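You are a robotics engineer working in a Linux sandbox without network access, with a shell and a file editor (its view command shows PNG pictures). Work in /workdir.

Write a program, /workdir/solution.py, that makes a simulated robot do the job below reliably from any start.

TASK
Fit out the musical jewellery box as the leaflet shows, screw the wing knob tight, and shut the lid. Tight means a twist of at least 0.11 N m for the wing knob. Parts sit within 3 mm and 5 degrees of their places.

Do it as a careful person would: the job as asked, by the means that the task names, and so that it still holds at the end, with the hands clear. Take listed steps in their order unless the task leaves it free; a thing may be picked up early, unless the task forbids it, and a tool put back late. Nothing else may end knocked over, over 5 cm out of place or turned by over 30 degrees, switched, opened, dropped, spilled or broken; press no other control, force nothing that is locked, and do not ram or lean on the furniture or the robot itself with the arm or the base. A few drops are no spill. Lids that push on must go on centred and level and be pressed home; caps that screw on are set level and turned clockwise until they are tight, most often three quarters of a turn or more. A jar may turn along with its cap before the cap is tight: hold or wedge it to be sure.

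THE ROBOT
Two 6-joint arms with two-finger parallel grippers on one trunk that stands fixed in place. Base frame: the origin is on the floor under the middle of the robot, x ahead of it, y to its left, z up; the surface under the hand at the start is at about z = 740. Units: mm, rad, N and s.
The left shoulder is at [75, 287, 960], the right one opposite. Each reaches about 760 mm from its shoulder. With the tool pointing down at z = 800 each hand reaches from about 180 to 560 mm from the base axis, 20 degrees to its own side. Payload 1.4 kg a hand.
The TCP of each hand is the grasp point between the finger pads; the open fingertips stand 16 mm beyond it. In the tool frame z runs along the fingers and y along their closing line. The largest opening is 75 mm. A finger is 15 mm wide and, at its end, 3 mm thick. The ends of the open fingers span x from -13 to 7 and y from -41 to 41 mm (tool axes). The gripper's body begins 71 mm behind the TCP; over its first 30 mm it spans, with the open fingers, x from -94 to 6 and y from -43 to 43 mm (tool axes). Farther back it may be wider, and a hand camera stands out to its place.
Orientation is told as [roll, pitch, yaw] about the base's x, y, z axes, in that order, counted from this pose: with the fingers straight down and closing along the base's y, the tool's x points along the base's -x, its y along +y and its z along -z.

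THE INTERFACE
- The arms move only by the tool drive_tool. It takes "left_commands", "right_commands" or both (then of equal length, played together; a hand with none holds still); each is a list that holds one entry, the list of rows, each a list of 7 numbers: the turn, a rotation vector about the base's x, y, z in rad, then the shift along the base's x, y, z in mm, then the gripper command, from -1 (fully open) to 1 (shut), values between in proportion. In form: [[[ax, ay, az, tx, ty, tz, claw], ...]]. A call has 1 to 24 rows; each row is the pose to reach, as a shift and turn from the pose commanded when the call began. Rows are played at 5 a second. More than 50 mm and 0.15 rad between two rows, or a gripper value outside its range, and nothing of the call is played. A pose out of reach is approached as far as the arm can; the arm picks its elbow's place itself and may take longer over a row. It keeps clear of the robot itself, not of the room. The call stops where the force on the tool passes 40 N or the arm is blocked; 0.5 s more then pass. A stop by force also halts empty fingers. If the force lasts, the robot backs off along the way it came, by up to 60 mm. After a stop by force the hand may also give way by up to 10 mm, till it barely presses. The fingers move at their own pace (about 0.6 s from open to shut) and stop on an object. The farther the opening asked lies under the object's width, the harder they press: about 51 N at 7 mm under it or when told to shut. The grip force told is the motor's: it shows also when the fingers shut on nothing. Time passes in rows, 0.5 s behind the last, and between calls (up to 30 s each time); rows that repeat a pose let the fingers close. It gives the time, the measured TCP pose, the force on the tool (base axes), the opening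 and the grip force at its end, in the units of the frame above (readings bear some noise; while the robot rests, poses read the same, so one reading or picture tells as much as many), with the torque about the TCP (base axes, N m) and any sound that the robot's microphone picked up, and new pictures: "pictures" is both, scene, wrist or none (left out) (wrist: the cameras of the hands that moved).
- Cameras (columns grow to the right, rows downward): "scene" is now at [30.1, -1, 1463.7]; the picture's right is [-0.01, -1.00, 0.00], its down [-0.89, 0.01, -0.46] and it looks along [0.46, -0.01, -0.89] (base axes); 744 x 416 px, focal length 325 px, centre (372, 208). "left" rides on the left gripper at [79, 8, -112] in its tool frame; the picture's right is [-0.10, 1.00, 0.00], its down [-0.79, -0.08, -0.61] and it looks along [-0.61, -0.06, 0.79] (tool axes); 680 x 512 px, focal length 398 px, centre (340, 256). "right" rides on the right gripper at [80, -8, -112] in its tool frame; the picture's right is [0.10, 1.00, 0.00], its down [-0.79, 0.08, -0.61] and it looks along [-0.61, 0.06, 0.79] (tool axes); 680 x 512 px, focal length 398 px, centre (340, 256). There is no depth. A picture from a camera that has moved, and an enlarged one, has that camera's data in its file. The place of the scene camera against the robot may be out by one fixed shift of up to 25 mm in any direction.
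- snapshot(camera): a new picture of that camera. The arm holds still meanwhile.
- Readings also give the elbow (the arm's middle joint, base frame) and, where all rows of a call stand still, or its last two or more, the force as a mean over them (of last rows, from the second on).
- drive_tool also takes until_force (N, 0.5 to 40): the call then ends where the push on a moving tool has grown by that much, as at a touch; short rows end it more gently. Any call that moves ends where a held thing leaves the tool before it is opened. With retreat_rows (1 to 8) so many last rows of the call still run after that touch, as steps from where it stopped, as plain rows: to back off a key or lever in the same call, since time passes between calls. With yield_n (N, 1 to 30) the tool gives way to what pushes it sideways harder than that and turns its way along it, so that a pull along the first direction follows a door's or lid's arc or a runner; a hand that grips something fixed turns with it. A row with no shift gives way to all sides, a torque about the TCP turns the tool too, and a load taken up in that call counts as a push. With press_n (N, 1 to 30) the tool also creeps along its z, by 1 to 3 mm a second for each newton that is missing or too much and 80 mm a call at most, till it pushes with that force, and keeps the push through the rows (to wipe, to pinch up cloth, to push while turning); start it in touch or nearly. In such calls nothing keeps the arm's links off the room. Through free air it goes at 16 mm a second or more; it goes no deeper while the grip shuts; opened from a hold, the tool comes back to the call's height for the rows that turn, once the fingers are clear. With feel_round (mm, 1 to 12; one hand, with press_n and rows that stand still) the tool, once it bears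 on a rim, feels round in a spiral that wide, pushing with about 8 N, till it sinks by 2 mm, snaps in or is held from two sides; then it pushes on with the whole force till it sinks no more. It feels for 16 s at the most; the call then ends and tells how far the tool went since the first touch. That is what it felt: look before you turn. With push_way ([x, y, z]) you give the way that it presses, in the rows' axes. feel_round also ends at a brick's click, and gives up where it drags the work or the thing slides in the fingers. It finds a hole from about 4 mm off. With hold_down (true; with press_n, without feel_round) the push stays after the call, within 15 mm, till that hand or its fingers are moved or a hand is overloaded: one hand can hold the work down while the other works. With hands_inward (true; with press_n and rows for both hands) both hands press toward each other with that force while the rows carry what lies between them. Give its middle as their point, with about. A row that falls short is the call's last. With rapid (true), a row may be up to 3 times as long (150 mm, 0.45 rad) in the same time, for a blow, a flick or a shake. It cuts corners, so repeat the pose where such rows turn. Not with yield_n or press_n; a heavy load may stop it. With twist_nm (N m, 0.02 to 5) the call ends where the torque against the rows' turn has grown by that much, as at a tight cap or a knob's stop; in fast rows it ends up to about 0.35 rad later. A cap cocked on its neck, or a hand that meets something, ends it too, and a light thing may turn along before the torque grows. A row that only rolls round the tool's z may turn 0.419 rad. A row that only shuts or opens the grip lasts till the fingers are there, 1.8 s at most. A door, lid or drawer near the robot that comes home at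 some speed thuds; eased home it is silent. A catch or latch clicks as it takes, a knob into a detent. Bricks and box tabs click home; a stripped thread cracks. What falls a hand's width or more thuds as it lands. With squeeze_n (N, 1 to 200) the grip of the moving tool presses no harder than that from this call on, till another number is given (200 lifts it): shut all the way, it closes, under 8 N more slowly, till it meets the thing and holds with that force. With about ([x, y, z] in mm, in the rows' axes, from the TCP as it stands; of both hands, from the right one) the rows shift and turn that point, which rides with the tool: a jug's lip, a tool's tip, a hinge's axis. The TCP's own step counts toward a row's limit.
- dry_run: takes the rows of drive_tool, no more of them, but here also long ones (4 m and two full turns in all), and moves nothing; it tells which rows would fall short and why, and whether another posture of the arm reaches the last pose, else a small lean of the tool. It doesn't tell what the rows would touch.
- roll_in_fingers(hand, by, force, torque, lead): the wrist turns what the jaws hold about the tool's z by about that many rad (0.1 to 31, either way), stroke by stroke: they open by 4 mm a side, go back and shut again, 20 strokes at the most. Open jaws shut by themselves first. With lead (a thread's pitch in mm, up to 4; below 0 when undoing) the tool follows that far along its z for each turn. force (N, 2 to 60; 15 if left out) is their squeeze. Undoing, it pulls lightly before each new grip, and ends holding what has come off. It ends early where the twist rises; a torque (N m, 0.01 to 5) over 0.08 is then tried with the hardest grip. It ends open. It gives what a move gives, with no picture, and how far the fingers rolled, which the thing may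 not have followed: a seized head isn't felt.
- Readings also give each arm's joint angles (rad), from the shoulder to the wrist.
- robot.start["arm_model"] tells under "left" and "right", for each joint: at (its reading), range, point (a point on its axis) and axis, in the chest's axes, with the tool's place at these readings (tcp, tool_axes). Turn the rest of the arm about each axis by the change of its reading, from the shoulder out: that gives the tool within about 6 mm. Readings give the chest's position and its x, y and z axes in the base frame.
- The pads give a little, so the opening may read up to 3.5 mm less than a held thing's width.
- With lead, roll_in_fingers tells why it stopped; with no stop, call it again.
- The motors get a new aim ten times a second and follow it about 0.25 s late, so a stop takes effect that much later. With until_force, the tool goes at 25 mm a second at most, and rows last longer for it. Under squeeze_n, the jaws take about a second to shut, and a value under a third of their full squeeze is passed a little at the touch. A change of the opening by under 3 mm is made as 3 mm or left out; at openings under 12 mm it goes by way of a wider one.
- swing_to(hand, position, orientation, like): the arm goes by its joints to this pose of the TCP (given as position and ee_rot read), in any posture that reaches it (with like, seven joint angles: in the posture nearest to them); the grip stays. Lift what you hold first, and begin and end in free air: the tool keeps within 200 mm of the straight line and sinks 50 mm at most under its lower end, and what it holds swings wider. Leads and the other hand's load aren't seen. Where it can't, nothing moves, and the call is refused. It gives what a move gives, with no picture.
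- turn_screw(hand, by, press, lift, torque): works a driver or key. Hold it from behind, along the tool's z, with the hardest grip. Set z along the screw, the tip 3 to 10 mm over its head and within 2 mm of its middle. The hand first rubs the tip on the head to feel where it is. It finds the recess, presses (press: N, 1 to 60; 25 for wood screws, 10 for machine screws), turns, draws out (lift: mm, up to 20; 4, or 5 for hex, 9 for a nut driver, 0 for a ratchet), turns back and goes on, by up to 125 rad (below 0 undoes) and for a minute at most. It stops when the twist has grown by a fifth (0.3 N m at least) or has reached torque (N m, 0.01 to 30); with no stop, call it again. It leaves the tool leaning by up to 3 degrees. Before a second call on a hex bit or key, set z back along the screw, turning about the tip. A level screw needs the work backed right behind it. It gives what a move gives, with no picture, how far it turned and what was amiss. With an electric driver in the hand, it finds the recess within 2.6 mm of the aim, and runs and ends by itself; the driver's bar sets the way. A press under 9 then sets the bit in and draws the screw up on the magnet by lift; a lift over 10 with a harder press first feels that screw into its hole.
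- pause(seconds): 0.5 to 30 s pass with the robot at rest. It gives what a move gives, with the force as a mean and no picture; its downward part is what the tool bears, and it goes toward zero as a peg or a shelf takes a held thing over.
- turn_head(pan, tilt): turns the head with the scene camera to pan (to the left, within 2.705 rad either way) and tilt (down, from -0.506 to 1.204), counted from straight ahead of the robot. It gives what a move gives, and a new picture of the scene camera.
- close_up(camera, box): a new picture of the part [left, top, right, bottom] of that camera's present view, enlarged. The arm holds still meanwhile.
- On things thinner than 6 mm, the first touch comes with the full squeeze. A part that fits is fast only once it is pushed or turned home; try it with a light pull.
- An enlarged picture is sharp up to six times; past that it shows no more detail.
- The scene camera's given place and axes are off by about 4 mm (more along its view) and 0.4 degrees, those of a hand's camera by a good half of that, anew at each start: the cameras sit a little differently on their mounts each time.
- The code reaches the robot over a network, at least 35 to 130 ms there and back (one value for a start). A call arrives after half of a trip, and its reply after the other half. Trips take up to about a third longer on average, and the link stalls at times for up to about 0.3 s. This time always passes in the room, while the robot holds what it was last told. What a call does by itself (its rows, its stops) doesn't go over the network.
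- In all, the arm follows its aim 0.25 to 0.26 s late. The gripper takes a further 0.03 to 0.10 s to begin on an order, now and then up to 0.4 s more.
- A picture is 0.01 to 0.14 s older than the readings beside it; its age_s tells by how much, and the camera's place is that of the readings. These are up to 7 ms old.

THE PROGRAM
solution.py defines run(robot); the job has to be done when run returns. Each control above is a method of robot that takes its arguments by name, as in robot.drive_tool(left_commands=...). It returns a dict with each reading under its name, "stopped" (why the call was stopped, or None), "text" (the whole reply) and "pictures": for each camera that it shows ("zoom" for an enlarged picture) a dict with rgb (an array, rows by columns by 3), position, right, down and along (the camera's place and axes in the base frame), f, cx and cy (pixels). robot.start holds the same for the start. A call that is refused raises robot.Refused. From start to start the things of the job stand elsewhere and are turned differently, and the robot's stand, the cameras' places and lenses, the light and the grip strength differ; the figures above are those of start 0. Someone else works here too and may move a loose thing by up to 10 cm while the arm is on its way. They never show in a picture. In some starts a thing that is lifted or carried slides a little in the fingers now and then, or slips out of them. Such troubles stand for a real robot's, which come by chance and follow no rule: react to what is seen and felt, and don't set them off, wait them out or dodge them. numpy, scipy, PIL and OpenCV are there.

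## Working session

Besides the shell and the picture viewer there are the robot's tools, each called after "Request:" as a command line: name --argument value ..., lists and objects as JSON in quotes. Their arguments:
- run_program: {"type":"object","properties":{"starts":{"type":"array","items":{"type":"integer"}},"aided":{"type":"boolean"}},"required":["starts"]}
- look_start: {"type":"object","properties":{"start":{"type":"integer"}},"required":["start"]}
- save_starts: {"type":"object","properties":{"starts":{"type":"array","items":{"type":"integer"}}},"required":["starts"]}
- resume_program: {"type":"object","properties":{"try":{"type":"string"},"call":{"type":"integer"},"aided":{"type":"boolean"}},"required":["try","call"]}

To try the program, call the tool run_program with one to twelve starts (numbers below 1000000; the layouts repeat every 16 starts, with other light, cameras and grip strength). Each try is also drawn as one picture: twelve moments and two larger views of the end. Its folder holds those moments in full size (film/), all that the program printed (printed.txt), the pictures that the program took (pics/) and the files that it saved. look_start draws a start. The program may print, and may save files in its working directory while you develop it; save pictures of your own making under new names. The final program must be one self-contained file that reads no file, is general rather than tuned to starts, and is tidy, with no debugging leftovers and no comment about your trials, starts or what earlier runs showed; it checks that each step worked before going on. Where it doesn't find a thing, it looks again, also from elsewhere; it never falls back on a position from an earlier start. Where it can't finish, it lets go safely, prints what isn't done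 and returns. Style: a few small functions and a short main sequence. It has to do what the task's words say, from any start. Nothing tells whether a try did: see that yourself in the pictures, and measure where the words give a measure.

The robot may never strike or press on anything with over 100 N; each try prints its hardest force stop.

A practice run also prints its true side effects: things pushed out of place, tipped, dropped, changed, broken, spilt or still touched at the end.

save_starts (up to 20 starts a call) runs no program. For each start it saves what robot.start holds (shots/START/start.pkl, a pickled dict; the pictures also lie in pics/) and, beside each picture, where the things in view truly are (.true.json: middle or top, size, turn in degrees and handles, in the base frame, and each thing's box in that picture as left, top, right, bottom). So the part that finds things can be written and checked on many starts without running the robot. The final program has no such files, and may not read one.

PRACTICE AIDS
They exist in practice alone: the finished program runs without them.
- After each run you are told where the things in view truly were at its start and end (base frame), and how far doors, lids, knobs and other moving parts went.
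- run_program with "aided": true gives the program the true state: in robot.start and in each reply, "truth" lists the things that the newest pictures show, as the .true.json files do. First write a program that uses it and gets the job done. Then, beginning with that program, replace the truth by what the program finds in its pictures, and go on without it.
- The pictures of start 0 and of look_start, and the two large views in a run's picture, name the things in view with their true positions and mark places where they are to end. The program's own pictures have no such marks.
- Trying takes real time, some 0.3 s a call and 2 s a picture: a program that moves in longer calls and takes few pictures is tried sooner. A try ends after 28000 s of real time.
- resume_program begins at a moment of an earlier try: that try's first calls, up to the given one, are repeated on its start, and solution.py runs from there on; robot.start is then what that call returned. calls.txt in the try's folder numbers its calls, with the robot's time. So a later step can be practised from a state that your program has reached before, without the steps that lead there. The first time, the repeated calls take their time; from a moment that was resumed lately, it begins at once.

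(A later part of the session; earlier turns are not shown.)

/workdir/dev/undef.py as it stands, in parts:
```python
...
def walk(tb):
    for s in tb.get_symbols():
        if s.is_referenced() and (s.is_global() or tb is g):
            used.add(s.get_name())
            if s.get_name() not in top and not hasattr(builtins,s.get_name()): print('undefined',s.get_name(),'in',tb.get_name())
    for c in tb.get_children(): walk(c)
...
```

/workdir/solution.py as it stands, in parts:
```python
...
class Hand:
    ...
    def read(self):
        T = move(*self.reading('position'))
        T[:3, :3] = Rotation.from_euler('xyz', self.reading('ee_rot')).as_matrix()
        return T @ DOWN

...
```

```bash
cd /workdir; cat src/a_geom.py src/b_shape.py src/d_models.py src/e_arm.py src/h_plan.py
```

```text
from dataclasses import dataclass, replace
from functools import cache, partial
from itertools import islice, pairwise, product, takewhile

import cv2
import numpy as np
from numpy.lib.stride_tricks import sliding_window_view
from scipy import ndimage
from scipy.spatial import ConvexHull, KDTree
from scipy.spatial.distance import cdist
from scipy.spatial.transform import Rotation

TABLE = 740.0
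DEG = np.pi / 180
BOTH = (1, -1)


# ---------------------------------------------------------------- poses

def move(x=0.0, y=0.0, z=0.0):
    T = np.eye(4)
    T[:3, 3] = x, y, z
    return T


def turn(axis, angle):
    i, j = {'x': (1, 2), 'y': (2, 0), 'z': (0, 1)}[axis]
    T = np.eye(4)
    T[i, i] = T[j, j] = np.cos(angle)
    T[j, i], T[i, j] = np.sin(angle), -np.sin(angle)
    return T


def inv(T):
    M = np.eye(4)
    M[:3, :3], M[:3, 3] = T[:3, :3].T, -T[:3, :3].T @ T[:3, 3]
    return M


def apply(T, points):
    return np.asarray(points, float) @ T[:3, :3].T + T[:3, 3]


def nudge(T, d):
    """T shifted by d[:3] and turned about its own origin by d[3:], both in the outer axes."""
    M = T.copy()
    M[:3, :3] = Rotation.from_rotvec(d[3:]).as_matrix() @ T[:3, :3]
    M[:3, 3] += d[:3]
    return M


def between(A, B):
    """The nudge that takes A to B."""
    return np.r_[B[:3, 3] - A[:3, 3], Rotation.from_matrix(B[:3, :3] @ A[:3, :3].T).as_rotvec()]


def raised(T, height):
    return move(z=height) @ T


def heading(T):
    return np.arctan2(T[1, 0], T[0, 0])


def flat(x, y, yaw, z=TABLE):
    return move(x, y, z) @ turn('z', yaw)


def norm(v):
    return float(np.linalg.norm(v))


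DOWN = turn('y', np.pi)


# ---------------------------------------------------------------- shapes

def block(x0, x1, y0, y1, z0, z1):
    return np.array([(x, y, z) for x in (x0, x1) for y in (y0, y1) for z in (z0, z1)], float)


def lathe(profile, x=0.0, y=0.0, sides=24):
    """An upright round body from (radius, height) pairs."""
    a = np.arange(sides) * 2 * np.pi / sides
    return np.array([(x + r * np.cos(t), y + r * np.sin(t), z) for r, z in profile for t in a])


def slab(length, width, radius, profile, sides=4):
    """A body with a rounded oblong plan from (inset, height) pairs."""
    points = []
    for k, (sx, sy) in enumerate(((1, 1), (-1, 1), (-1, -1), (1, -1))):
        for a in (k + np.linspace(0, 1, sides + 1)) * np.pi / 2:
            points += [(sx * (length / 2 - radius) + (radius - inset) * np.cos(a),
                        sy * (width / 2 - radius) + (radius - inset) * np.sin(a), z) for inset, z in profile]
    return np.array(points)


def disc(radius, x, y, z, sides=16):
    """A hole or a dot, of which only the rim matters."""
    return lathe([(radius, z), (radius, z + 0.05)], x, y, sides)


def plank(corners, thickness=5.1):
    return np.array([(x, y, z) for x, z in corners for y in (-thickness / 2, thickness / 2)])


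def rounding(radius, z, way):
    """The (inset, height) pairs of a rounded top (way 1) or bottom (way -1)."""
    return [(radius * (1 - np.cos(a)), z - way * radius * (1 - np.sin(a))) for a in np.linspace(0, np.pi / 2, 4)]


class Shape:
    """A union of convex solids, with points spread along their edges."""

    def __init__(self, solids, step=2.0, crease=35):
        self.solids, self.step, self.crease, self.planes, rows = solids, step, crease, [], []
        self.corners = np.vstack(solids)
        self.low, self.high, self.radius = self.corners.min(0), self.corners.max(0), np.hypot(*self.corners[:, :2].T).max()
        self.middle, first = (self.low + self.high) / 2, 0
        for corners in solids:
            hull = ConvexHull(corners)
            self.planes.append(np.unique(hull.equations.round(5), axis=0))
            for i, others in enumerate(hull.neighbors):
                for k, j in enumerate(others):
                    n1, n2 = hull.equations[i, :3], hull.equations[j, :3]
                    if i < j and n1 @ n2 < 0.99999:
                        a, b = np.delete(hull.simplices[i], k)
                        n = max(1, round(norm(corners[b] - corners[a]) / step))
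                        rows += [(first + a, first + b, (m + 0.5) / n, *n1, *n2) for m in range(n)]
            first += len(corners)
        rows = np.array(rows)
        self.ends, self.share = rows[:, :2].astype(int), rows[:, 2:3]
        a, b = self.corners[self.ends[:, 0]], self.corners[self.ends[:, 1]]
        self.points = a + (b - a) * self.share
        self.along = (b - a) / np.linalg.norm(b - a, axis=1, keepdims=True)
        self.n1, self.n2 = rows[:, 3:6], rows[:, 6:9]
        self.sharp = (self.n1 * self.n2).sum(1) < np.cos(crease * DEG)
        touching = sum(((self.points @ p[:, :3].T + p[:, 3]).max(1) < 0.02).astype(int) for p in self.planes)
        self.free = touching < 2

    def hides(self, eye, points, margin=-0.05):
        """Which points lie behind or in the shape, grown by margin, as seen from eye."""
        hidden = np.zeros(len(points), bool)
        for p in self.planes:
            at_eye, at_point = (p[:, :3] @ spots.T + p[:, 3:] - margin for spots in (eye[None], points))
            cross = at_eye / (at_eye - at_point + 1e-12)
            enter = np.where((at_eye > 0) & (at_point <= 0), cross, 0).max(0)
            leave = np.where((at_eye <= 0) & (at_point > 0), cross, 1).min(0)
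            hidden |= (enter < leave) & ~((at_eye > 0) & (at_point > 0)).any(0)
        return hidden

    def distance(self, points):
        """How far the nearest of the points lies outside the shape, up to 12 mm."""
        points = points.T.copy()
        near = points[:, ((points > self.low[:, None] - 12) & (points < self.high[:, None] + 12)).all(0)]
        return min(12, *((p[:, :3] @ near + p[:, 3:]).max(0).min() for p in self.planes)) if near.size else 12

    def edges(self, eye):
        """The numbers of the edge points that show from eye."""
        sight = eye - self.points
        f1, f2 = (sight * self.n1).sum(1) > 0, (sight * self.n2).sum(1) > 0
        found = np.flatnonzero(self.free & ((f1 != f2) | (self.sharp & f1)))
        return found[~self.hides(eye, self.points[found])]


@cache
def squashed(shape, axis, ratio):
    return Shape([solid * np.where(np.arange(3) == axis, max(ratio, 0.5), 1) for solid in shape.solids], shape.step, shape.crease)


def joined(*placed, step=3.0):
    return Shape([apply(T, solid) for shape, T in placed for solid in shape.solids], step)


# ---------------------------------------------------------------- the gripper and the kit

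TIP = 15.7
FINGER = ((TIP, -5.9, 6.2, 2.68), (-14.1, -27.6, 8.5, 6.1), (-51.3, -51.3, 8.5, 21.5), (-69, -64, 8.5, 21.6))
RAIL = block(-94, 4, -58, 58, -80, -66)
LENS = Shape([lathe([(35, -165), (55, -135), (55, -95), (35, -65)], 80, 0, 8)], 15)  # the room that the robot keeps round a camera


def fingers(gap, sections=FINGER):
    """Both fingers in the tool frame, from their sections: z, least x, greatest x and thickness."""
    rings = [[(x, gap / 2 + y, z) for x, y in ((a, 0), (b, 0), (b, thick), (a, 0.8 * thick))]
             for z, a, b, thick in sections]
    return [np.array(p + q) * (1, side, 1) for side in (1, -1) for p, q in zip(rings, rings[1:])]


@cache
def gripper(gap):
    """The fingers, and with some room to spare the rail, the wrist and the camera."""
    return Shape(fingers(gap) + [block(-96, 11, -gap / 2 - 26, gap / 2 + 26, -80, -66), block(-98, 10, -58, 58, -108, -76),
                                 lathe([(42, -108), (62, -140), (62, -240)], -44, 0, 10),
                                 block(0, 108, -25, 25, -142, -106)], step=8)


HINGE = move(0, 67.45, 34)
BOX = Shape([block(-105, 105, -60, 60, 0, 6)]
            + [block(-112, 112, 60 * s, 67 * s, 0, 34) for s in BOTH]
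            + [block(105 * s, 112 * s, -60, 60, 0, 34) for s in BOTH]
            + [block(a, b, 57 * s, 60 * s, 6, 31) for s in BOTH for a, b in ((-102, -38.2), (-31.8, 31.8), (38.2, 102))]
            + [block(102 * s, 105 * s, 3.2 * t, 60 * t, 6, 31) for s in BOTH for t in BOTH]
            + [lathe([(2.3, 6), (2.3, 13.3), (1.5, 17.3)], 21 * s, 37.5, 12) for s in BOTH]
            + [lathe([(1.8, 71.3 * s - 10), (1.8, 71.3 * s + 10)], 35, 67, 12)[:, ::-1] for s in BOTH], step=3)
LID = Shape([block(-112, 112, a, b, 0, 33) for a, b in ((-134.45, -127.55), (-7.3, -0.45))]
            + [block(105 * s, 112 * s, -127.55, -7.3, 0, 33) for s in BOTH]
            + [block(-105, 105, a, b, 29.6, 33) for a, b in ((-127.55, -117.6), (-17.5, -7.3))]
            + [block(95.2 * s, 105 * s, -117.6, -17.5, 29.6, 33) for s in BOTH], step=4)


def lid_at(angle):
    return HINGE @ turn('x', -angle)


@cache
def with_lid(angle):
    return joined((BOX, move()), (LID, lid_at(angle)))


OPEN_BOX = with_lid(np.pi)
GLASS = Shape([block(-105, 105, 75, 195, 0, 6)], 50)  # of the open lid
CONTENTS = Shape([block(-104, 104, -59, 59, 0, 37.5), block(-14, 14, 24, 51, 37.5, 60)], 10)
LONG_DIVIDER = Shape([plank([(-102.8, 0), (102.8, 0), (104.6, 1.8), (104.6, 12.5), (-104.6, 12.5), (-104.6, 1.8)]),
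                      plank([(31.9, 12.5), (31.9, 23.5), (30.7, 26), (-30.7, 26), (-31.9, 23.5), (-31.9, 12.5)])]
                     + [plank([(38.1, 12.5), (104.6, 12.5), (104.6, 26), (39.3, 26), (38.1, 23.5)]) * (s, 1, 1)
                        for s in BOTH], step=1.5)
SHORT_DIVIDER = Shape([plank([(-59.5, 13.3), (59.5, 13.3), (59.5, 26), (-59.5, 26)])]
                      + [plank([(3, 0), (57.7, 0), (59.5, 1.8), (59.5, 13.3), (3, 13.3)]) * (s, 1, 1) for s in BOTH],
                      step=1.5)
RACK = Shape([block(-45, 45, -62.5, 62.5, 0, 8)]
             + [block(-45, 45, y + 3.1 * s, y + 9.1 * s, 8, 15) for y in (-45, 0, 45) for s in BOTH], step=3)
MOVEMENT = Shape([slab(56, 44, 2, [(0, 0), (0, 4)], 2), lathe([(13, 4), (13, 22), (12, 23)], 0, 8),
                  lathe([(2.55, 23), (2.55, 34), (1.7, 35)], 0, 8, 12),
                  lathe([(5.55, -16.7), (5.55, 16.7)], 11.7, -14.4, 16)[:, ::-1]]
                 + [disc(3, 21 * s, 8, 4) for s in BOTH]
                 + [block(18.9 * s, 23.1 * s, -20, -9, 4, 22.9) for s in BOTH], step=1.5)
COVER = Shape([slab(62, 52.4, 2.2, [(0, 0), (0, 4.8)], 2), disc(3.4, 0, 8, 4.8)], step=1.5)
KNOB = Shape([lathe([(6, 0), (6, 12), (5, 13)]), disc(2.85, 0, 0, -0.05, 12), block(-8.5, 8.5, -2, 2, 13.1, 22)]
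             + [lathe([(7.5, -2.03), (7.5, 2.03)], 8.5 * s, 18.5)[:, [0, 2, 1]] for s in BOTH], step=1)
ROLL = Shape([slab(20.7, 53, 2, [(0, 0), (0, 17.6)], 2), slab(20.7, 53.3, 9.5, [(0, 17.6)] + rounding(6, 31.5, 1), 3)],
             step=1.5, crease=170)
PILLOW = Shape([slab(62, 49, 8.8, rounding(6.1, 0, -1) + rounding(5.8, 34, 1), 3)], step=2)
PAD = Shape([slab(62, 51.8, 1, [(0, 0), (0, 29.2)], 2)]
            + [disc(1.95, 14.2 * i, 13.2 * j, 29.6, 8) for i in (-1.5, -0.5, 0.5, 1.5) for j in (-1, 0, 1)], step=2)
REST = Shape([slab(130, 60, 1.5, [(0, 0), (0, 5)], 1)], step=3)
LEAFLET = Shape([np.array([(x, y + k, z) for x in (-210, 210) for y, z in ((0, 0), (130, 265)) for k in (0, 4)], float)],
                step=5)
STAND = Shape([block(-200, 167, -430, 430, 805, 875)] + [lathe([(65, 875), (65, 1020)], 60, 300 * s, 12) for s in BOTH],
              step=15)


# ---------------------------------------------------------------- the arms

SIDE = {'left': -1, 'right': 1}
LOW = np.array([-2.58, -1.53, 0.42, -1.535, 0.035, -2.059])
HIGH = np.array([3.01, 2.05, 3.05, 1.535, 3.106, 2.059])
STRETCHED = np.cos(LOW[2] - np.arctan2(60, 245))  # the cosine of the elbow's least bend
SLACK = np.array([0.0065, 0.018, 0.019, 0.015, 0.013, 0.014])  # rad by which friction holds a joint back
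JOLT = np.array([0.003, 0.038, 0.022, 0.022, 0.016, 0.016])  # rad that a short jerk needs to stir a joint
YIELD = np.array([0.12, 0.6, 0.55, 0.55, 0.35, 0.45])  # the share of the rest of the jerk that the joint then moves
STIFFNESS = np.array([80e3, 80e3, 80e3, 10e3, 10e3, 10e3])  # N mm to the rad
WRIST_TO_TCP = move(44, 0, 166.25)


def links(side, q):
    """The frames of the elbow, the forearm's end, the wrist and the tool."""
    s = SIDE[side]
    elbow = move(60, -300 * s, 960) @ turn('z', s * q[0]) @ move(20) @ turn('y', q[1]) @ move(z=264) @ turn('y', q[2])
    forearm = elbow @ move(-60, 0, 245)
    wrist = forearm @ turn('y', q[3]) @ move(z=74) @ turn('x', s * (q[4] - np.pi / 2)) @ turn('z', s * q[5])
    return elbow, forearm, wrist, wrist @ WRIST_TO_TCP


def forward(side, q):
    return links(side, q)[-1]


def wrist_angles(side, swing, T):
    """The pitch of the whole arm and the last two joint angles that give the tool the orientation of T."""
    s, B = SIDE[side], turn('z', -swing) @ T
    return (np.arctan2(B[0, 2], B[2, 2]) % (2 * np.pi), np.pi / 2 - s * np.arcsin(np.clip(B[1, 2], -1, 1)),
            s * np.arctan2(B[1, 0], B[1, 1]))


def joints(side, T):
    """The joint angles for a tool pose; out of reach, the elbow comes out below its range."""
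    s, forearm = SIDE[side], np.hypot(60, 245)
    wrist = (T @ inv(WRIST_TO_TCP))[:3, 3] - (60, -300 * s, 960)
    swing = np.arctan2(wrist[1], wrist[0])
    pitch, lean, roll = wrist_angles(side, swing, T)
    out, up = np.hypot(*wrist[:2]) - 20 - 74 * np.sin(pitch), wrist[2] - 74 * np.cos(pitch)
    c = (out ** 2 + up ** 2 - 264 ** 2 - forearm ** 2) / (2 * 264 * forearm)
    bend = np.arccos(np.clip(c, -1, STRETCHED))
    shoulder = np.arctan2(out, up) - np.arctan2(forearm * np.sin(bend), 264 + forearm * np.cos(bend))
    elbow = bend + np.arctan2(60, 245)
    return np.array([s * swing, shoulder, elbow - 3 * max(c - STRETCHED, 0), pitch - shoulder - elbow, lean, roll])


def leeway(q):
    """How far the joints are from their limits; a stretched arm and a wrist that is bent square count as at theirs."""
    return float(min((q - LOW).min(), (HIGH - q).min(), (q[2] - 0.47) / 2.4, (1.45 - abs(q[4] - np.pi / 2)) / 2))


def levers(side, q, point=move()):
    """For each joint, the shift and turn that it gives a point of the tool."""
    return np.array([between(forward(side, q) @ point, forward(side, q + d) @ point) for d in 1e-5 * np.eye(6)]) / 1e-5


def strain(side, q, force):
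    """By how much the joints have to be aimed past q for the tool to push with this force."""
    return levers(side, q)[:, :3] @ force / STIFFNESS


# ---------------------------------------------------------------- planning

LIFT = 70.0  # how high things are raised to be carried


def tilt(T):
    """The angle between the tool and straight down."""
    return np.arccos(np.clip(-T[2, 2], -1, 1))


def bearing(hand, T):
    """The direction in which T lies from the hand's shoulder."""
    return np.arctan2(T[1, 3] + 300 * SIDE[hand.side], T[0, 3] - 60)


def nearness(T, gap, obstacles):
    """About how near the gripper at T comes to the obstacles, up to 12 mm."""
    hand, least = gripper(round(gap)), 12
    for shape, pose in obstacles:
        M = inv(pose) @ T
        corners = apply(M, hand.corners)
        if (corners.min(0) < shape.high + 12).all() and (corners.max(0) > shape.low - 12).all():
            least = min(least, shape.distance(apply(M, hand.points)), hand.distance(apply(inv(M), shape.points)))
    return least


def clearance(T, gap, obstacles):
    """The same, but none if the gripper meets the table."""
    return nearness(T, gap, obstacles) if apply(T, gripper(round(gap)).corners)[:, 2].min() > TABLE + 0.5 else 0


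def off_stand(T, gap):
    """T, moved ahead or up as little as it takes to keep off the robot's stand, where a call would end."""
    poses = (move(*way) @ T for step in range(0, 400, 2) for way in ((step, 0, 0), (0, 0, step)))
    return next(M for M in poses if nearness(M, gap, [(STAND, move())]) >= 4)


def effort(hand, T, heights=(0, LIFT)):
    """How awkward it is for the hand to work at these heights over T; infinite where it can't."""
    room = min(leeway(hand.solve(raised(T, height))) for height in heights)
    if room < 0.015:
        return np.inf
    free = min(nearness(raised(T, height), 40, [(STAND, move(*hand.shift + (12, 0, 2)))]) for height in heights)
    return (0.1 / room) ** 2 + (tilt(T) / 0.6) ** 2 + (2 - free / 6) ** 2


def skeleton(hand, poses):
    """Balls along the arm, the camera and the fingers, as rows of place and radius, with the tool at these poses."""
    chains = np.array([np.c_[[*(frame[:3, 3] for frame in links(hand.side, hand.solve(T))[:3]),
                              *apply(T, [(80, 0, -115), (-44, 0, -100), (0, 0, 0)])], (55, 55, 55, 50, 50, 25)] for T in poses])
    return np.linspace(chains[:, :-1], chains[:, 1:], 5)[1:].reshape(-1, 4)


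def route(hand, T, obstacles):
    """A path of joint angles to T that keeps up and, by bowing in, clear of the obstacles."""
    corners = gripper(round(hand.gap)).corners
    if hand.load:
        corners = np.vstack([corners, apply(hand.held, hand.load.kind.shape.corners)])
    start, goal = hand.q, hand.solve(T)
    floor = min(TABLE + LIFT + 10, *(apply(M, corners)[:, 2].min() for M in (hand.pose, T)))
    n = int(max(np.abs(goal - start) / (0.075, 0.07, 0.07, 0.1, 0.1, 0.11))) + 3
    shares = [0.6 * t + 0.4 * t * t * (3 - 2 * t) for t in np.arange(1, n + 1) / n]
    for inward, upward in ((0, 0), (0, 40), (50, 0), (-50, 40), (110, 20), (-100, 90), (170, 60)):
        path = []
        for share in shares:
            q, bow = start + (goal - start) * share, np.sin(np.pi * share)
            M = hand.place(q)
            M = move(*apply(turn('z', SIDE[hand.side] * q[0]), (-inward * bow, 0, upward * bow))) @ M
            path.append(np.clip(hand.solve(raised(M, max(0, floor - apply(M, corners)[:, 2].min()))), LOW, HIGH))
        if all(clearance(hand.place(q), hand.gap, obstacles) > min(10, 40 * (1 - share), 40 * share) - 1
               for q, share in zip(path, shares)):
            return path
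    raise Trouble(f'there is no free way for the {hand.side} hand')
```

```bash
cd /workdir; cat src/k_knob.py src/l_lid.py
```

```text
# ---------------------------------------------------------------- the wing knob

TIGHT = 0.17  # N m of twist beyond that of the free-running knob
ROLLS = np.linspace(0, np.pi, 13)  # the rolls in a stroke at which the twist is read
LAG = 60 * DEG  # how far the wings may trail the fingers and still be taken between them


def spanner(knob, hand, lean):
    """The pose of fingertips that stand over the knob, leaning outward, and the gap that its wings need."""
    gap = 14 + 8 * np.tan(lean)
    T = flat(*knob[:2, 3], bearing(hand, knob), knob[2, 3] + 16 + (gap / 2 - 2) * np.sin(lean))
    return T @ turn('y', -lean) @ DOWN @ move(z=3 - TIP), gap


def stroke_plan(bench, knob):
    """The hand, the lean and the first roll for the easiest half turns of the knob."""
    def cost(hand, lean, first):
        poses = [spanner(knob.pose, hand, lean)[0] @ turn('z', first + roll) for roll in ROLLS[::2]]
        room = min(leeway(hand.solve(raised(T, height))) for T in poses for height in (-5, 30))
        free = room > 0.03 and all(clearance(T, 44, bench.obstacles(hand, knob)) > 2 for T in poses)
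        return (0.1 / room) ** 2 + (lean / 0.25) ** 2 + (norm((hand.pose - knob.pose)[:3, 3]) > 150) if free else np.inf

    plan = min(product(bench.hands, np.radians(range(0, 36, 5)), np.radians((-110, -90, -70))), key=lambda plan: cost(*plan))
    if cost(*plan) == np.inf:
        raise Trouble('no hand can turn the wing knob')
    return plan


def stroke(hand, path, usual):
    """Rolls the tool along the rest of a path, reading the twist; true if that rises by enough over the usual one."""
    for (start, end), twists in zip(pairwise(path), usual):
        hand.follow(np.linspace(start, end, 3)[1:])
        twist = abs(hand.reading('torque') @ hand.read[:3, 2])
        if twist > np.median(twists or 0.12) + TIGHT:
            note('tight', len(usual), twist, twists)
            return True
        twists.append(twist)
    note('stroke', [round(float(u[-1]), 2) for u in usual if u])
    return False


def rehearse(bench, hand, tools):
    """Goes through the poses of a stroke in the air, backward; gives what the joints are off by, against the first pose."""
    paths = []
    bench.reach(hand, tools()[-1])
    for k in (-1, len(ROLLS) // 2, 0):
        hand.follow(np.linspace(hand.q, hand.solve(raised(tools()[k], 30)), 16)[1:])
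        bench.sight(hand, bench.box, 15 if k < 0 else 8)
        paths.append(np.array([hand.solve(T) for T in tools()]))
    shares = np.array([np.interp(ROLLS, ROLLS[::6], row) for row in np.eye(3)[::-1]])
    return (shares[..., None] * paths).sum(0) - paths[-1]


def tighten(bench, knob):
    """Screws the knob down by half turns, its wings loose between the fingers, till it refuses twice or takes the box along."""
    hand, lean, first = stroke_plan(bench, knob)
    note('strokes', hand.side, lean / DEG, first / DEG)

    def tools():
        return [spanner(knob.pose, hand, lean)[0] @ turn('z', first + roll) for roll in ROLLS]

    hand.grip(44)
    mend, usual = rehearse(bench, hand, tools), [[] for _ in ROLLS]
    note('mend', [between(T, hand.place(hand.solve(T) + d)) for T, d in zip(tools(), mend)][6], [between(T, hand.place(hand.solve(T) + d)) for T, d in zip(tools(), mend)][12])
    for _ in range(30):
        found, support = bench.inspect(hand, knob)
        if support < 0.35:
            knob.lose(knob.pose)
            raise Trouble('the wing knob is not on its stud')
        height = np.clip(knob.slot[2, 3] + 0.3 * (found - knob.pose)[2, 3] - 0.3, 34, 39)
        knob.slot = flat(*knob.slot[:2, 3], heading(inv(bench.box.pose) @ found), height)
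        knob.pose = bench.box.pose @ knob.slot
        if len(knob.refusals) > 1 or any(between(bench.box.pose, before)[5] > 2.5 * DEG for before in knob.refusals):
            hand.rise(30)
            return
        wings = inv(tools()[0]) @ found
        start = np.searchsorted(ROLLS, (np.arctan2(wings[1, 0], wings[0, 0]) + LAG) % np.pi - LAG)
        path = [hand.solve(T) for T in tools()] + mend
        hand.follow([*np.linspace(hand.q, path[0], 4)[1:], *path[1:start + 1]])
        hand.grip(spanner(knob.pose, hand, lean)[1])
        knob.refusals = (*knob.refusals, bench.box.pose) if stroke(hand, path[start:], usual[start:]) else ()
        hand.slacken()
        hand.grip(44)
        note('start', int(start))
        hand.follow(path[np.argmin(np.linalg.norm(path - hand.q, axis=1))::-1])
    raise Trouble('the wing knob does not get tight')


def screw_on(bench, kind, seat):
    tighten(bench, fit(bench, kind, seat))


# ---------------------------------------------------------------- the lid

BALANCE = 73 * DEG  # the lid falls shut from below this angle and open from above it
OVERLAP = 24  # how far the fingers that carry the lid reach past its edge
BACK = 55  # how far a hand draws back to be clear of the lid


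def lifting(spot, lean, flip):
    """The pose and the gap, for each angle of the lid, of fingers that hold it by a wall."""
    way = turn('x', lean) @ turn('z', np.pi / 2) if abs(spot[0]) > 100 else turn('y', lean)
    return lambda angle: (lid_at(angle) @ move(*spot, 9) @ way @ turn('z', flip) @ move(z=8 - TIP), 22)


def carrying(top, spot, swings, leans, flip):
    """The same for open fingers that carry an edge of the lid between them and at last slide out from under it."""
    def at(angle):
        swing, lean = (np.interp(angle, (0.2, top), ends[::-1]) for ends in (swings, leans))
        tipped = np.clip((BALANCE - angle) / (12 * DEG), 0, 1)
        gap = min(75, 33 * np.cos(lean) + (OVERLAP + 33 * abs(np.sin(lean))) * abs(np.tan(lean)) + 12)
        inset = 1 / max(np.sin(swing) / (112 - abs(spot[0])), np.cos(swing) / (134.45 + spot[1]))
        edge = (move(*spot, 33 * (1 - tipped)) @ turn('z', np.sign(spot[0]) * swing)
                @ move(y=-inset) @ turn('x', -np.pi / 2 - lean))
        across = np.interp(tipped, (0, 1), (gap / 2 - 4 - OVERLAP * max(0, np.tan(lean)), -gap / 2))
        overlap = min(OVERLAP, (16 - spot[1]) * angle - 3)
        return lid_at(angle) @ edge @ move(0, across, overlap - TIP) @ turn('z', flip), gap
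    return at


def lift_tracks():
    spots = [*product((-108.5, 108.5), (-55, -75, -100, -115)), *product((-92, -45, 0, 45, 92), [-131])]
    return [(40 / -spot[1], lifting(spot, lean, flip))
            for spot, lean, flip in product(spots, np.radians(range(-60, 61, 6)), (0, np.pi))]


def fork_tracks(top):
    choices = {(96, 118.5): (0, 20, 40, 55, 70, 85, 100), (96, 85): (45, 57, 70, 85, 100), (96, 60): (68, 90, 110),
               (45, 118.5): (0, 22, 45)}
    edges = [((x * s, -y), swings) for s in BOTH for (x, y), choice in choices.items()
             for swings in product(np.radians(choice), repeat=2) if abs(swings[0] - swings[1]) < 50 * DEG]
    return [(100 / -spot[1] + abs(swings[0] - swings[1]) + abs(leans[0]) + leans[1] + 0.7 * (np.cos(flip) * spot[0] < 0),
             carrying(top, spot, swings, leans, flip))
            for (spot, swings), leans, flip in product(edges, np.radians([*product((-38, -24, -5, 18), (28, 42))]), (0, np.pi))]


def workable(bench, box, tracks, top, end):
    """The handiest tracks, each with its cost and hand, that keep clear of everything from the angle top to end."""
    def stances(track, count):
        T, gap = track(top)
        return [(T @ move(z=-BACK), gap, top)] + [(*track(angle), angle) for angle in np.linspace(top, end, count)]

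    def cost(hand, poses):
        return (0.2 / max(min(leeway(hand.solve(box @ T)) for T, _, _ in poses), 0.01)) ** 2

    def clear(hand, poses):
        things = bench.obstacles(hand, bench.box, *bench.contents()) + [(BOX, box), (CONTENTS, box)]
        return cost(hand, poses) < 12 and all(
            clearance(box @ T, gap, things[:2]) > 6 and clearance(box @ T, gap, things[2:]) > 0.5
            and clearance(box @ T, gap + 8, [(LID, box @ lid_at(angle))]) > 2 for T, gap, angle in poses)

    rated = sorted(((extra + cost(hand, poses), hand, track) for extra, track in tracks for poses in [stances(track, 4)]
                    for hand in bench.hands), key=lambda way: way[0])
    return [way for hand in bench.hands for way in islice(
        (way for way in rated if way[1] is hand and way[0] < 12 and clear(hand, stances(way[2], 2 + int(5 * abs(top - end))))), 100)]


def lid_plan(bench, box):
    """How one hand raises the lid and the other takes it over: the cost, the angle for that, and each hand with its track."""
    best = [np.inf]
    for top in np.radians((98, 112, 126, 140, 152, 162)):
        lifts = workable(bench, box, lift_tracks(), top, np.pi)
        forks = workable(bench, box, fork_tracks(top), top, 0.04) if lifts else []
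        arms = [[(*way, skeleton(way[1], [box @ way[2](top)[0] @ move(z=-back) for back in (0, BACK)])) for way in ways]
                for ways in (lifts, forks)]
        for (a, lifter, lift, one), (b, carrier, fork, other) in product(*arms):
            room = (cdist(one[:, :3], other[:, :3]) - one[:, 3:] - other[:, 3]).min() if lifter is not carrier else 0
            if room > 22 and (cost := a + b + 2 * top + (35 / room) ** 2) < best[0]:
                best = cost, top, lifter, lift, carrier, fork
    note('lid plan', box[:2, 3].round(), best[0], best[1:] and (round(best[1] / DEG), best[2].side))
    return best


def fit_lid(bench, view, angles, spread, reach, variants=((0,) * 6,)):
    """The pose of the box, the support and the angle of the lid that fit a view best, from these first guesses."""
    view.blockers += [(CONTENTS, bench.box.pose, 0)]
    fits = [(*locate(view, with_lid(angle), bench.box.pose, spread, reach, variants), angle) for angle in angles]
    for step in np.radians((4, 2, 1)):
        T, _, angle = max(fits, key=lambda fit: fit[1])
        fits += [(*refine([view], with_lid(near), T, spread, (6, 4, 3, 2, 2), bench.box.pose)[:2], near)
                 for near in np.clip((angle - step, angle + step), 0, np.pi)]
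    return max(fits, key=lambda fit: fit[1])


def watch_lid(bench, *angles):
    """Sees from the head where the box stands; gives the angle of its lid, which is near one of these."""
    view = head_view(bench.link, apply(bench.box.pose, np.vstack([with_lid(angle).corners for angle in angles])))
    view.pose = raised(view.pose, bench.rise)
    view.blockers = [(gripper(round(hand.gap)), hand.pose, 8) for hand in bench.hands]
    T, support, angle = fit_lid(bench, view, angles, (20, 20, 1, 0.003, 0.003, 0.1), 35,
                                [(0, 0, 0, 0, 0, yaw) for yaw in (-0.1, 0, 0.1)])
    note('head lid', support, angle / DEG, between(bench.box.pose, T))
    if support < 0.35:
        raise Trouble('the lid is not to be seen')
    bench.place(bench.box, flat(*T[:2, 3], heading(T)))
    bench.box.kind = replace(JEWEL_BOX, shape=with_lid(angle))
    return angle


def sight_lid(bench, hand, angle, reach):
    """Mends the hand's pose by a look at the box with its lid near that angle; false if the box isn't seen."""
    view, other = hand.anchored(hand.look()), bench.other(hand)
    view.blockers += [(gripper(round(other.gap)), other.pose, 0)]
    T, support, angle = fit_lid(bench, view, [angle], reach * np.array([0.8, 0.8, 0.8, 0.002, 0.002, 0.002]), reach)
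    note('lid', support, angle / DEG, between(bench.box.pose, T))
    if support > 0.45:
        hand.correct(bench.box.pose @ inv(T) @ hand.pose)
    return support > 0.45


def swing_lid(bench, hand, track, start, end, step, lift):
    """Takes the hand along its track, bearing so many N of the lid's weight."""
    angles = np.linspace(start, end, int(abs(end - start) / step) + 2)[1:]
    hand.follow([hand.solve(bench.box.pose @ track(angle)[0]) for angle in angles], -lift)


def pinch_lid(bench, hand, track):
    """Takes the open lid by a wall."""
    T, gap = track(np.pi)
    hand.grip(gap)
    bench.reach(hand, bench.box.pose @ T)
    for height, reach in ((55, 25), (28, 5)):
        hand.glide(raised(bench.box.pose @ T, height))
        bench.sight(hand, bench.box, reach)
    hand.glide(bench.box.pose @ T, 5)
    hand.settle(bench.box.pose @ T, 1.5)
    hand.slacken()
    hand.grip(0, 30)
    note('lid grip', hand.gap, hand.reading('finger_force'))
    if not 4.5 < hand.gap < 10:
        raise Trouble('the fingers missed the lid')


def fork_lid(bench, hand, track, angle):
    """Puts open fingers round the edge of the lid that the other hand holds up."""
    T, gap = track(angle)
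    T = bench.box.pose @ T
    hand.grip(75)
    bench.go(hand, T @ move(z=-BACK))
    hand.glide(T @ move(z=10 - BACK), 6)
    if not sight_lid(bench, hand, angle, 20):
        raise Trouble('the raised lid is not to be seen')
    hand.glide(T @ move(z=20 - BACK), 5)
    hand.glide(T, 5)
    hand.grip(gap)


def lower_lid(bench, hand, track, top):
    stops = [top, *(angle for angle in np.radians((135, 118, 100, 85, 70, 58, 42, 32, 22, 12)) if angle < top - 4 * DEG)]
    for start, end in pairwise(stops):
        hand.grip(track(start)[1])
        swing_lid(bench, hand, track, start, end, 2.5 * DEG, 1.0 * (end < BALANCE))
        if 35 * DEG < end < 45 * DEG:
            sight_lid(bench, hand, end, 8)
            tell(bench, None)
    hand.settle(bench.box.pose @ track(stops[-1])[0], 1.5)
    tell(bench, None)
    for start, end in pairwise(np.radians((12, 8, 4, 0))):
        swing_lid(bench, hand, track, start, end, 0.6 * DEG, 1)
        tell(bench, None)
    hand.glide(hand.pose @ move(z=-30), 6)


def pass_lid_down(bench, top, lifter, lift, carrier, fork):
    """One hand raises the lid, and the other takes it over and lets it down."""
    pinch_lid(bench, lifter, lift)
    try:
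        swing_lid(bench, lifter, lift, np.pi, top, 3 * DEG, 2.5)
        tell(bench, None)
        angle = watch_lid(bench, *top + np.radians((-8, 0, 8, 16)))
        if lifter.gap < 4.5 or abs(angle - top) > 20 * DEG:
            raise Trouble('the lid has slipped')
        fork_lid(bench, carrier, fork, angle)
    except Trouble:
        back_off(carrier)
        bench.park(carrier)
        if lifter.gap > 4.5:
            swing_lid(bench, lifter, lift, top, np.pi, 3 * DEG, 2.5)
        raise
    tell(bench, None)
    lifter.slacken()
    lifter.grip(24)
    lifter.glide(lifter.pose @ move(z=-BACK), 6)
    bench.park(lifter)
    lower_lid(bench, carrier, fork, angle)
    bench.box.kind = replace(JEWEL_BOX, shape=with_lid(0))


def lid_angle(bench):
    bench.park(*bench.hands)
    return watch_lid(bench, 0, 10 * DEG, np.pi)


def nearer_places(bench):
    """Poses to which the open box can be drawn toward the robot, along one of its sides."""
    box = bench.box.pose
    way = min((s * box[:3, k] for k in (0, 1) for s in BOTH), key=lambda axis: axis[0])
    others = np.vstack([apply(t.pose, t.kind.shape.points) for t in bench.standing(bench.box, *bench.contents())])
    return list(takewhile(lambda T: T[0, 3] > 360 and OPEN_BOX.distance(apply(inv(T), others[others[:, 0] < box[0, 3] + 100])) > 5,
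                          (move(*way * distance) @ box for distance in (28, 60, 90, 120, 150))))


def draw_box(bench, goal):
    """Slides the box to the goal by its lid."""
    ways = [(cost + effort(hand, goal @ track(np.pi)[0]), hand, track)
            for cost, hand, track in workable(bench, bench.box.pose, lift_tracks(), 170 * DEG, np.pi)]
    cost, hand, track = min(ways, key=lambda way: way[0], default=(np.inf, None, None))
    if cost == np.inf:
        raise Trouble('the box cannot be drawn nearer')
    pinch_lid(bench, hand, track)
    bench.home = bench.box.pose if bench.home is None else bench.home
    hand.glide(raised(goal @ track(np.pi)[0], 2), 4)
    bench.place(bench.box, goal)
    let_go(hand, 24)


def shut(bench):
    """Shuts the lid; a box that stands too far off for that is first drawn nearer."""
    while lid_angle(bench) > np.pi / 2:
        plan, goal = lid_plan(bench, bench.box.pose), None
        bound = plan[0] - 2.5
        for T in nearer_places(bench):
            if bound > 8 and (cost := lid_plan(bench, T)[0]) < bound:
                bound, goal = cost - 1.5, T
        if goal is not None:
            draw_box(bench, goal)
        elif plan[0] < np.inf:
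            pass_lid_down(bench, *plan[1:])
            break
        else:
            raise Trouble('no hands can shut the lid')
    if lid_angle(bench) > 2.5 * DEG:
        raise Trouble('the lid is not shut')


def push_back(bench):
    """Pushes the shut box back to where it stood, if it was drawn nearer."""
    for _ in range(4):
        away = np.zeros(2) if bench.home is None else apply(inv(bench.box.pose), bench.home[:3, 3])[:2]
        if norm(away) < 32:
            return
        quarter = round(np.arctan2(away[1], away[0]) * 2 / np.pi)
        face = bench.box.pose @ turn('z', quarter * np.pi / 2) @ move((-120, -75)[quarter % 2], 0, 22)
        ways = [(hand, [face @ move(along) @ turn('y', -lean) @ turn('z', roll) @ DOWN @ move(z=-TIP)
                        for along in (-20, abs(away).max() + 3)])
                for hand, lean, roll in product(bench.hands, np.radians((20, 30)), np.radians((-90, 90)))]
        hand, (start, end) = min(ways, key=lambda way: sum(
            effort(way[0], T) + 100 * (clearance(T, 12, bench.obstacles(way[0])[:2]) < 8) for T in way[1]))
        hand.grip(12)
        bench.reach(hand, start)
        hand.glide(start)
        hand.glide(end, 5)
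        bench.place(bench.box, move(*between(start, end)[:3] - 30 * face[:3, 0]) @ bench.box.pose)
        hand.glide(move(*-20 * face[:3, 0]) @ end)
        hand.glide(raised(hand.pose, LIFT))
        lid_angle(bench)
    raise Trouble('the box does not go back')
```

```bash
cd /workdir; python3 - <<'E'
import ast
t=ast.parse(open('solution.py').read())
for f in ast.walk(t):
    if isinstance(f,ast.FunctionDef):
        st={n.id for n in ast.walk(f) if isinstance(n,ast.Name) and isinstance(n.ctx,ast.Store)}|{a.arg for a in f.args.args}
        ld={n.id for n in ast.walk(f) if isinstance(n,ast.Name) and isinstance(n.ctx,ast.Load)}
        u=st-ld-{'_','self'}
        if u: print(f.name,u)
import re
L=open('solution.py').read().split('\n')
print(max(map(len,L)), sum(len(l)>140 for l in L))
for i,l in enumerate(L):
    if len(l)>140: print(i+1,len(l),l.strip()[:60])
E
```

```text
163 7
602 163 stray_pinches=BY_RIM, entry=2.1, twist=80 * DEG, tolls=(14, 
1054 143 z = (normals @ T[:3, 3] - planes[:, 3] - grid @ normals[:, :
1130 155 poses = np.array([[flat(*spot[:2, 3], yaw, TABLE + 20) @ tur
1143 158 return support * shown ** 0.3 * colour * np.exp(-(lift / 7) 
1154 141 relief = Relief(known + [(GLASS, T) for other, T in known if
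1166 143 fits = (refine(views, KNOB, box @ STUD @ turn('z', yaw), (1,
1603 153 pick for skew in skews for pick in holds(bench, thing, thing
```

```bash
cd /workdir; for n in 602 1054 1130 1143 1154 1166 1603; do sed -n ${n}p solution.py; done; grep -n "wings', _" src/*.py
```

```text
                 stray_pinches=BY_RIM, entry=2.1, twist=80 * DEG, tolls=(14, np.inf), twofold=True, rests=(move(z=9.9) @ turn('x', 108 * DEG), move()), bounce=120)
            z = (normals @ T[:3, 3] - planes[:, 3] - grid @ normals[:, :2].T) / np.where(under, normals[:, 2], np.maximum(normals[:, 2], 2e-3))
            poses = np.array([[flat(*spot[:2, 3], yaw, TABLE + 20) @ turn('y', pitch) @ turn('x', roll) @ centred for roll in rolls] for pitch in pitches])
        return support * shown ** 0.3 * colour * np.exp(-(lift / 7) ** 2), raised(T, np.clip(lift, -4, 2)) @ turn('z', np.pi * (kind.twofold and T[2, 1] < 0))
    relief = Relief(known + [(GLASS, T) for other, T in known if other is OPEN_BOX], move(*middle), int(shape.radius + 2 * kind.bounce + 40))
    fits = (refine(views, KNOB, box @ STUD @ turn('z', yaw), (1, 1, 2, 0.03, 0.03, 0.2), (8, 6, 4, 3, 2)) for yaw in np.arange(0, np.pi, 0.25))
            pick for skew in skews for pick in holds(bench, thing, thing.pose, choice, spares, 0.8 if thing.fallen and thing.holder else 2.5, skew=skew)]
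src/j_moves.py:180:    note('wings', _)
```

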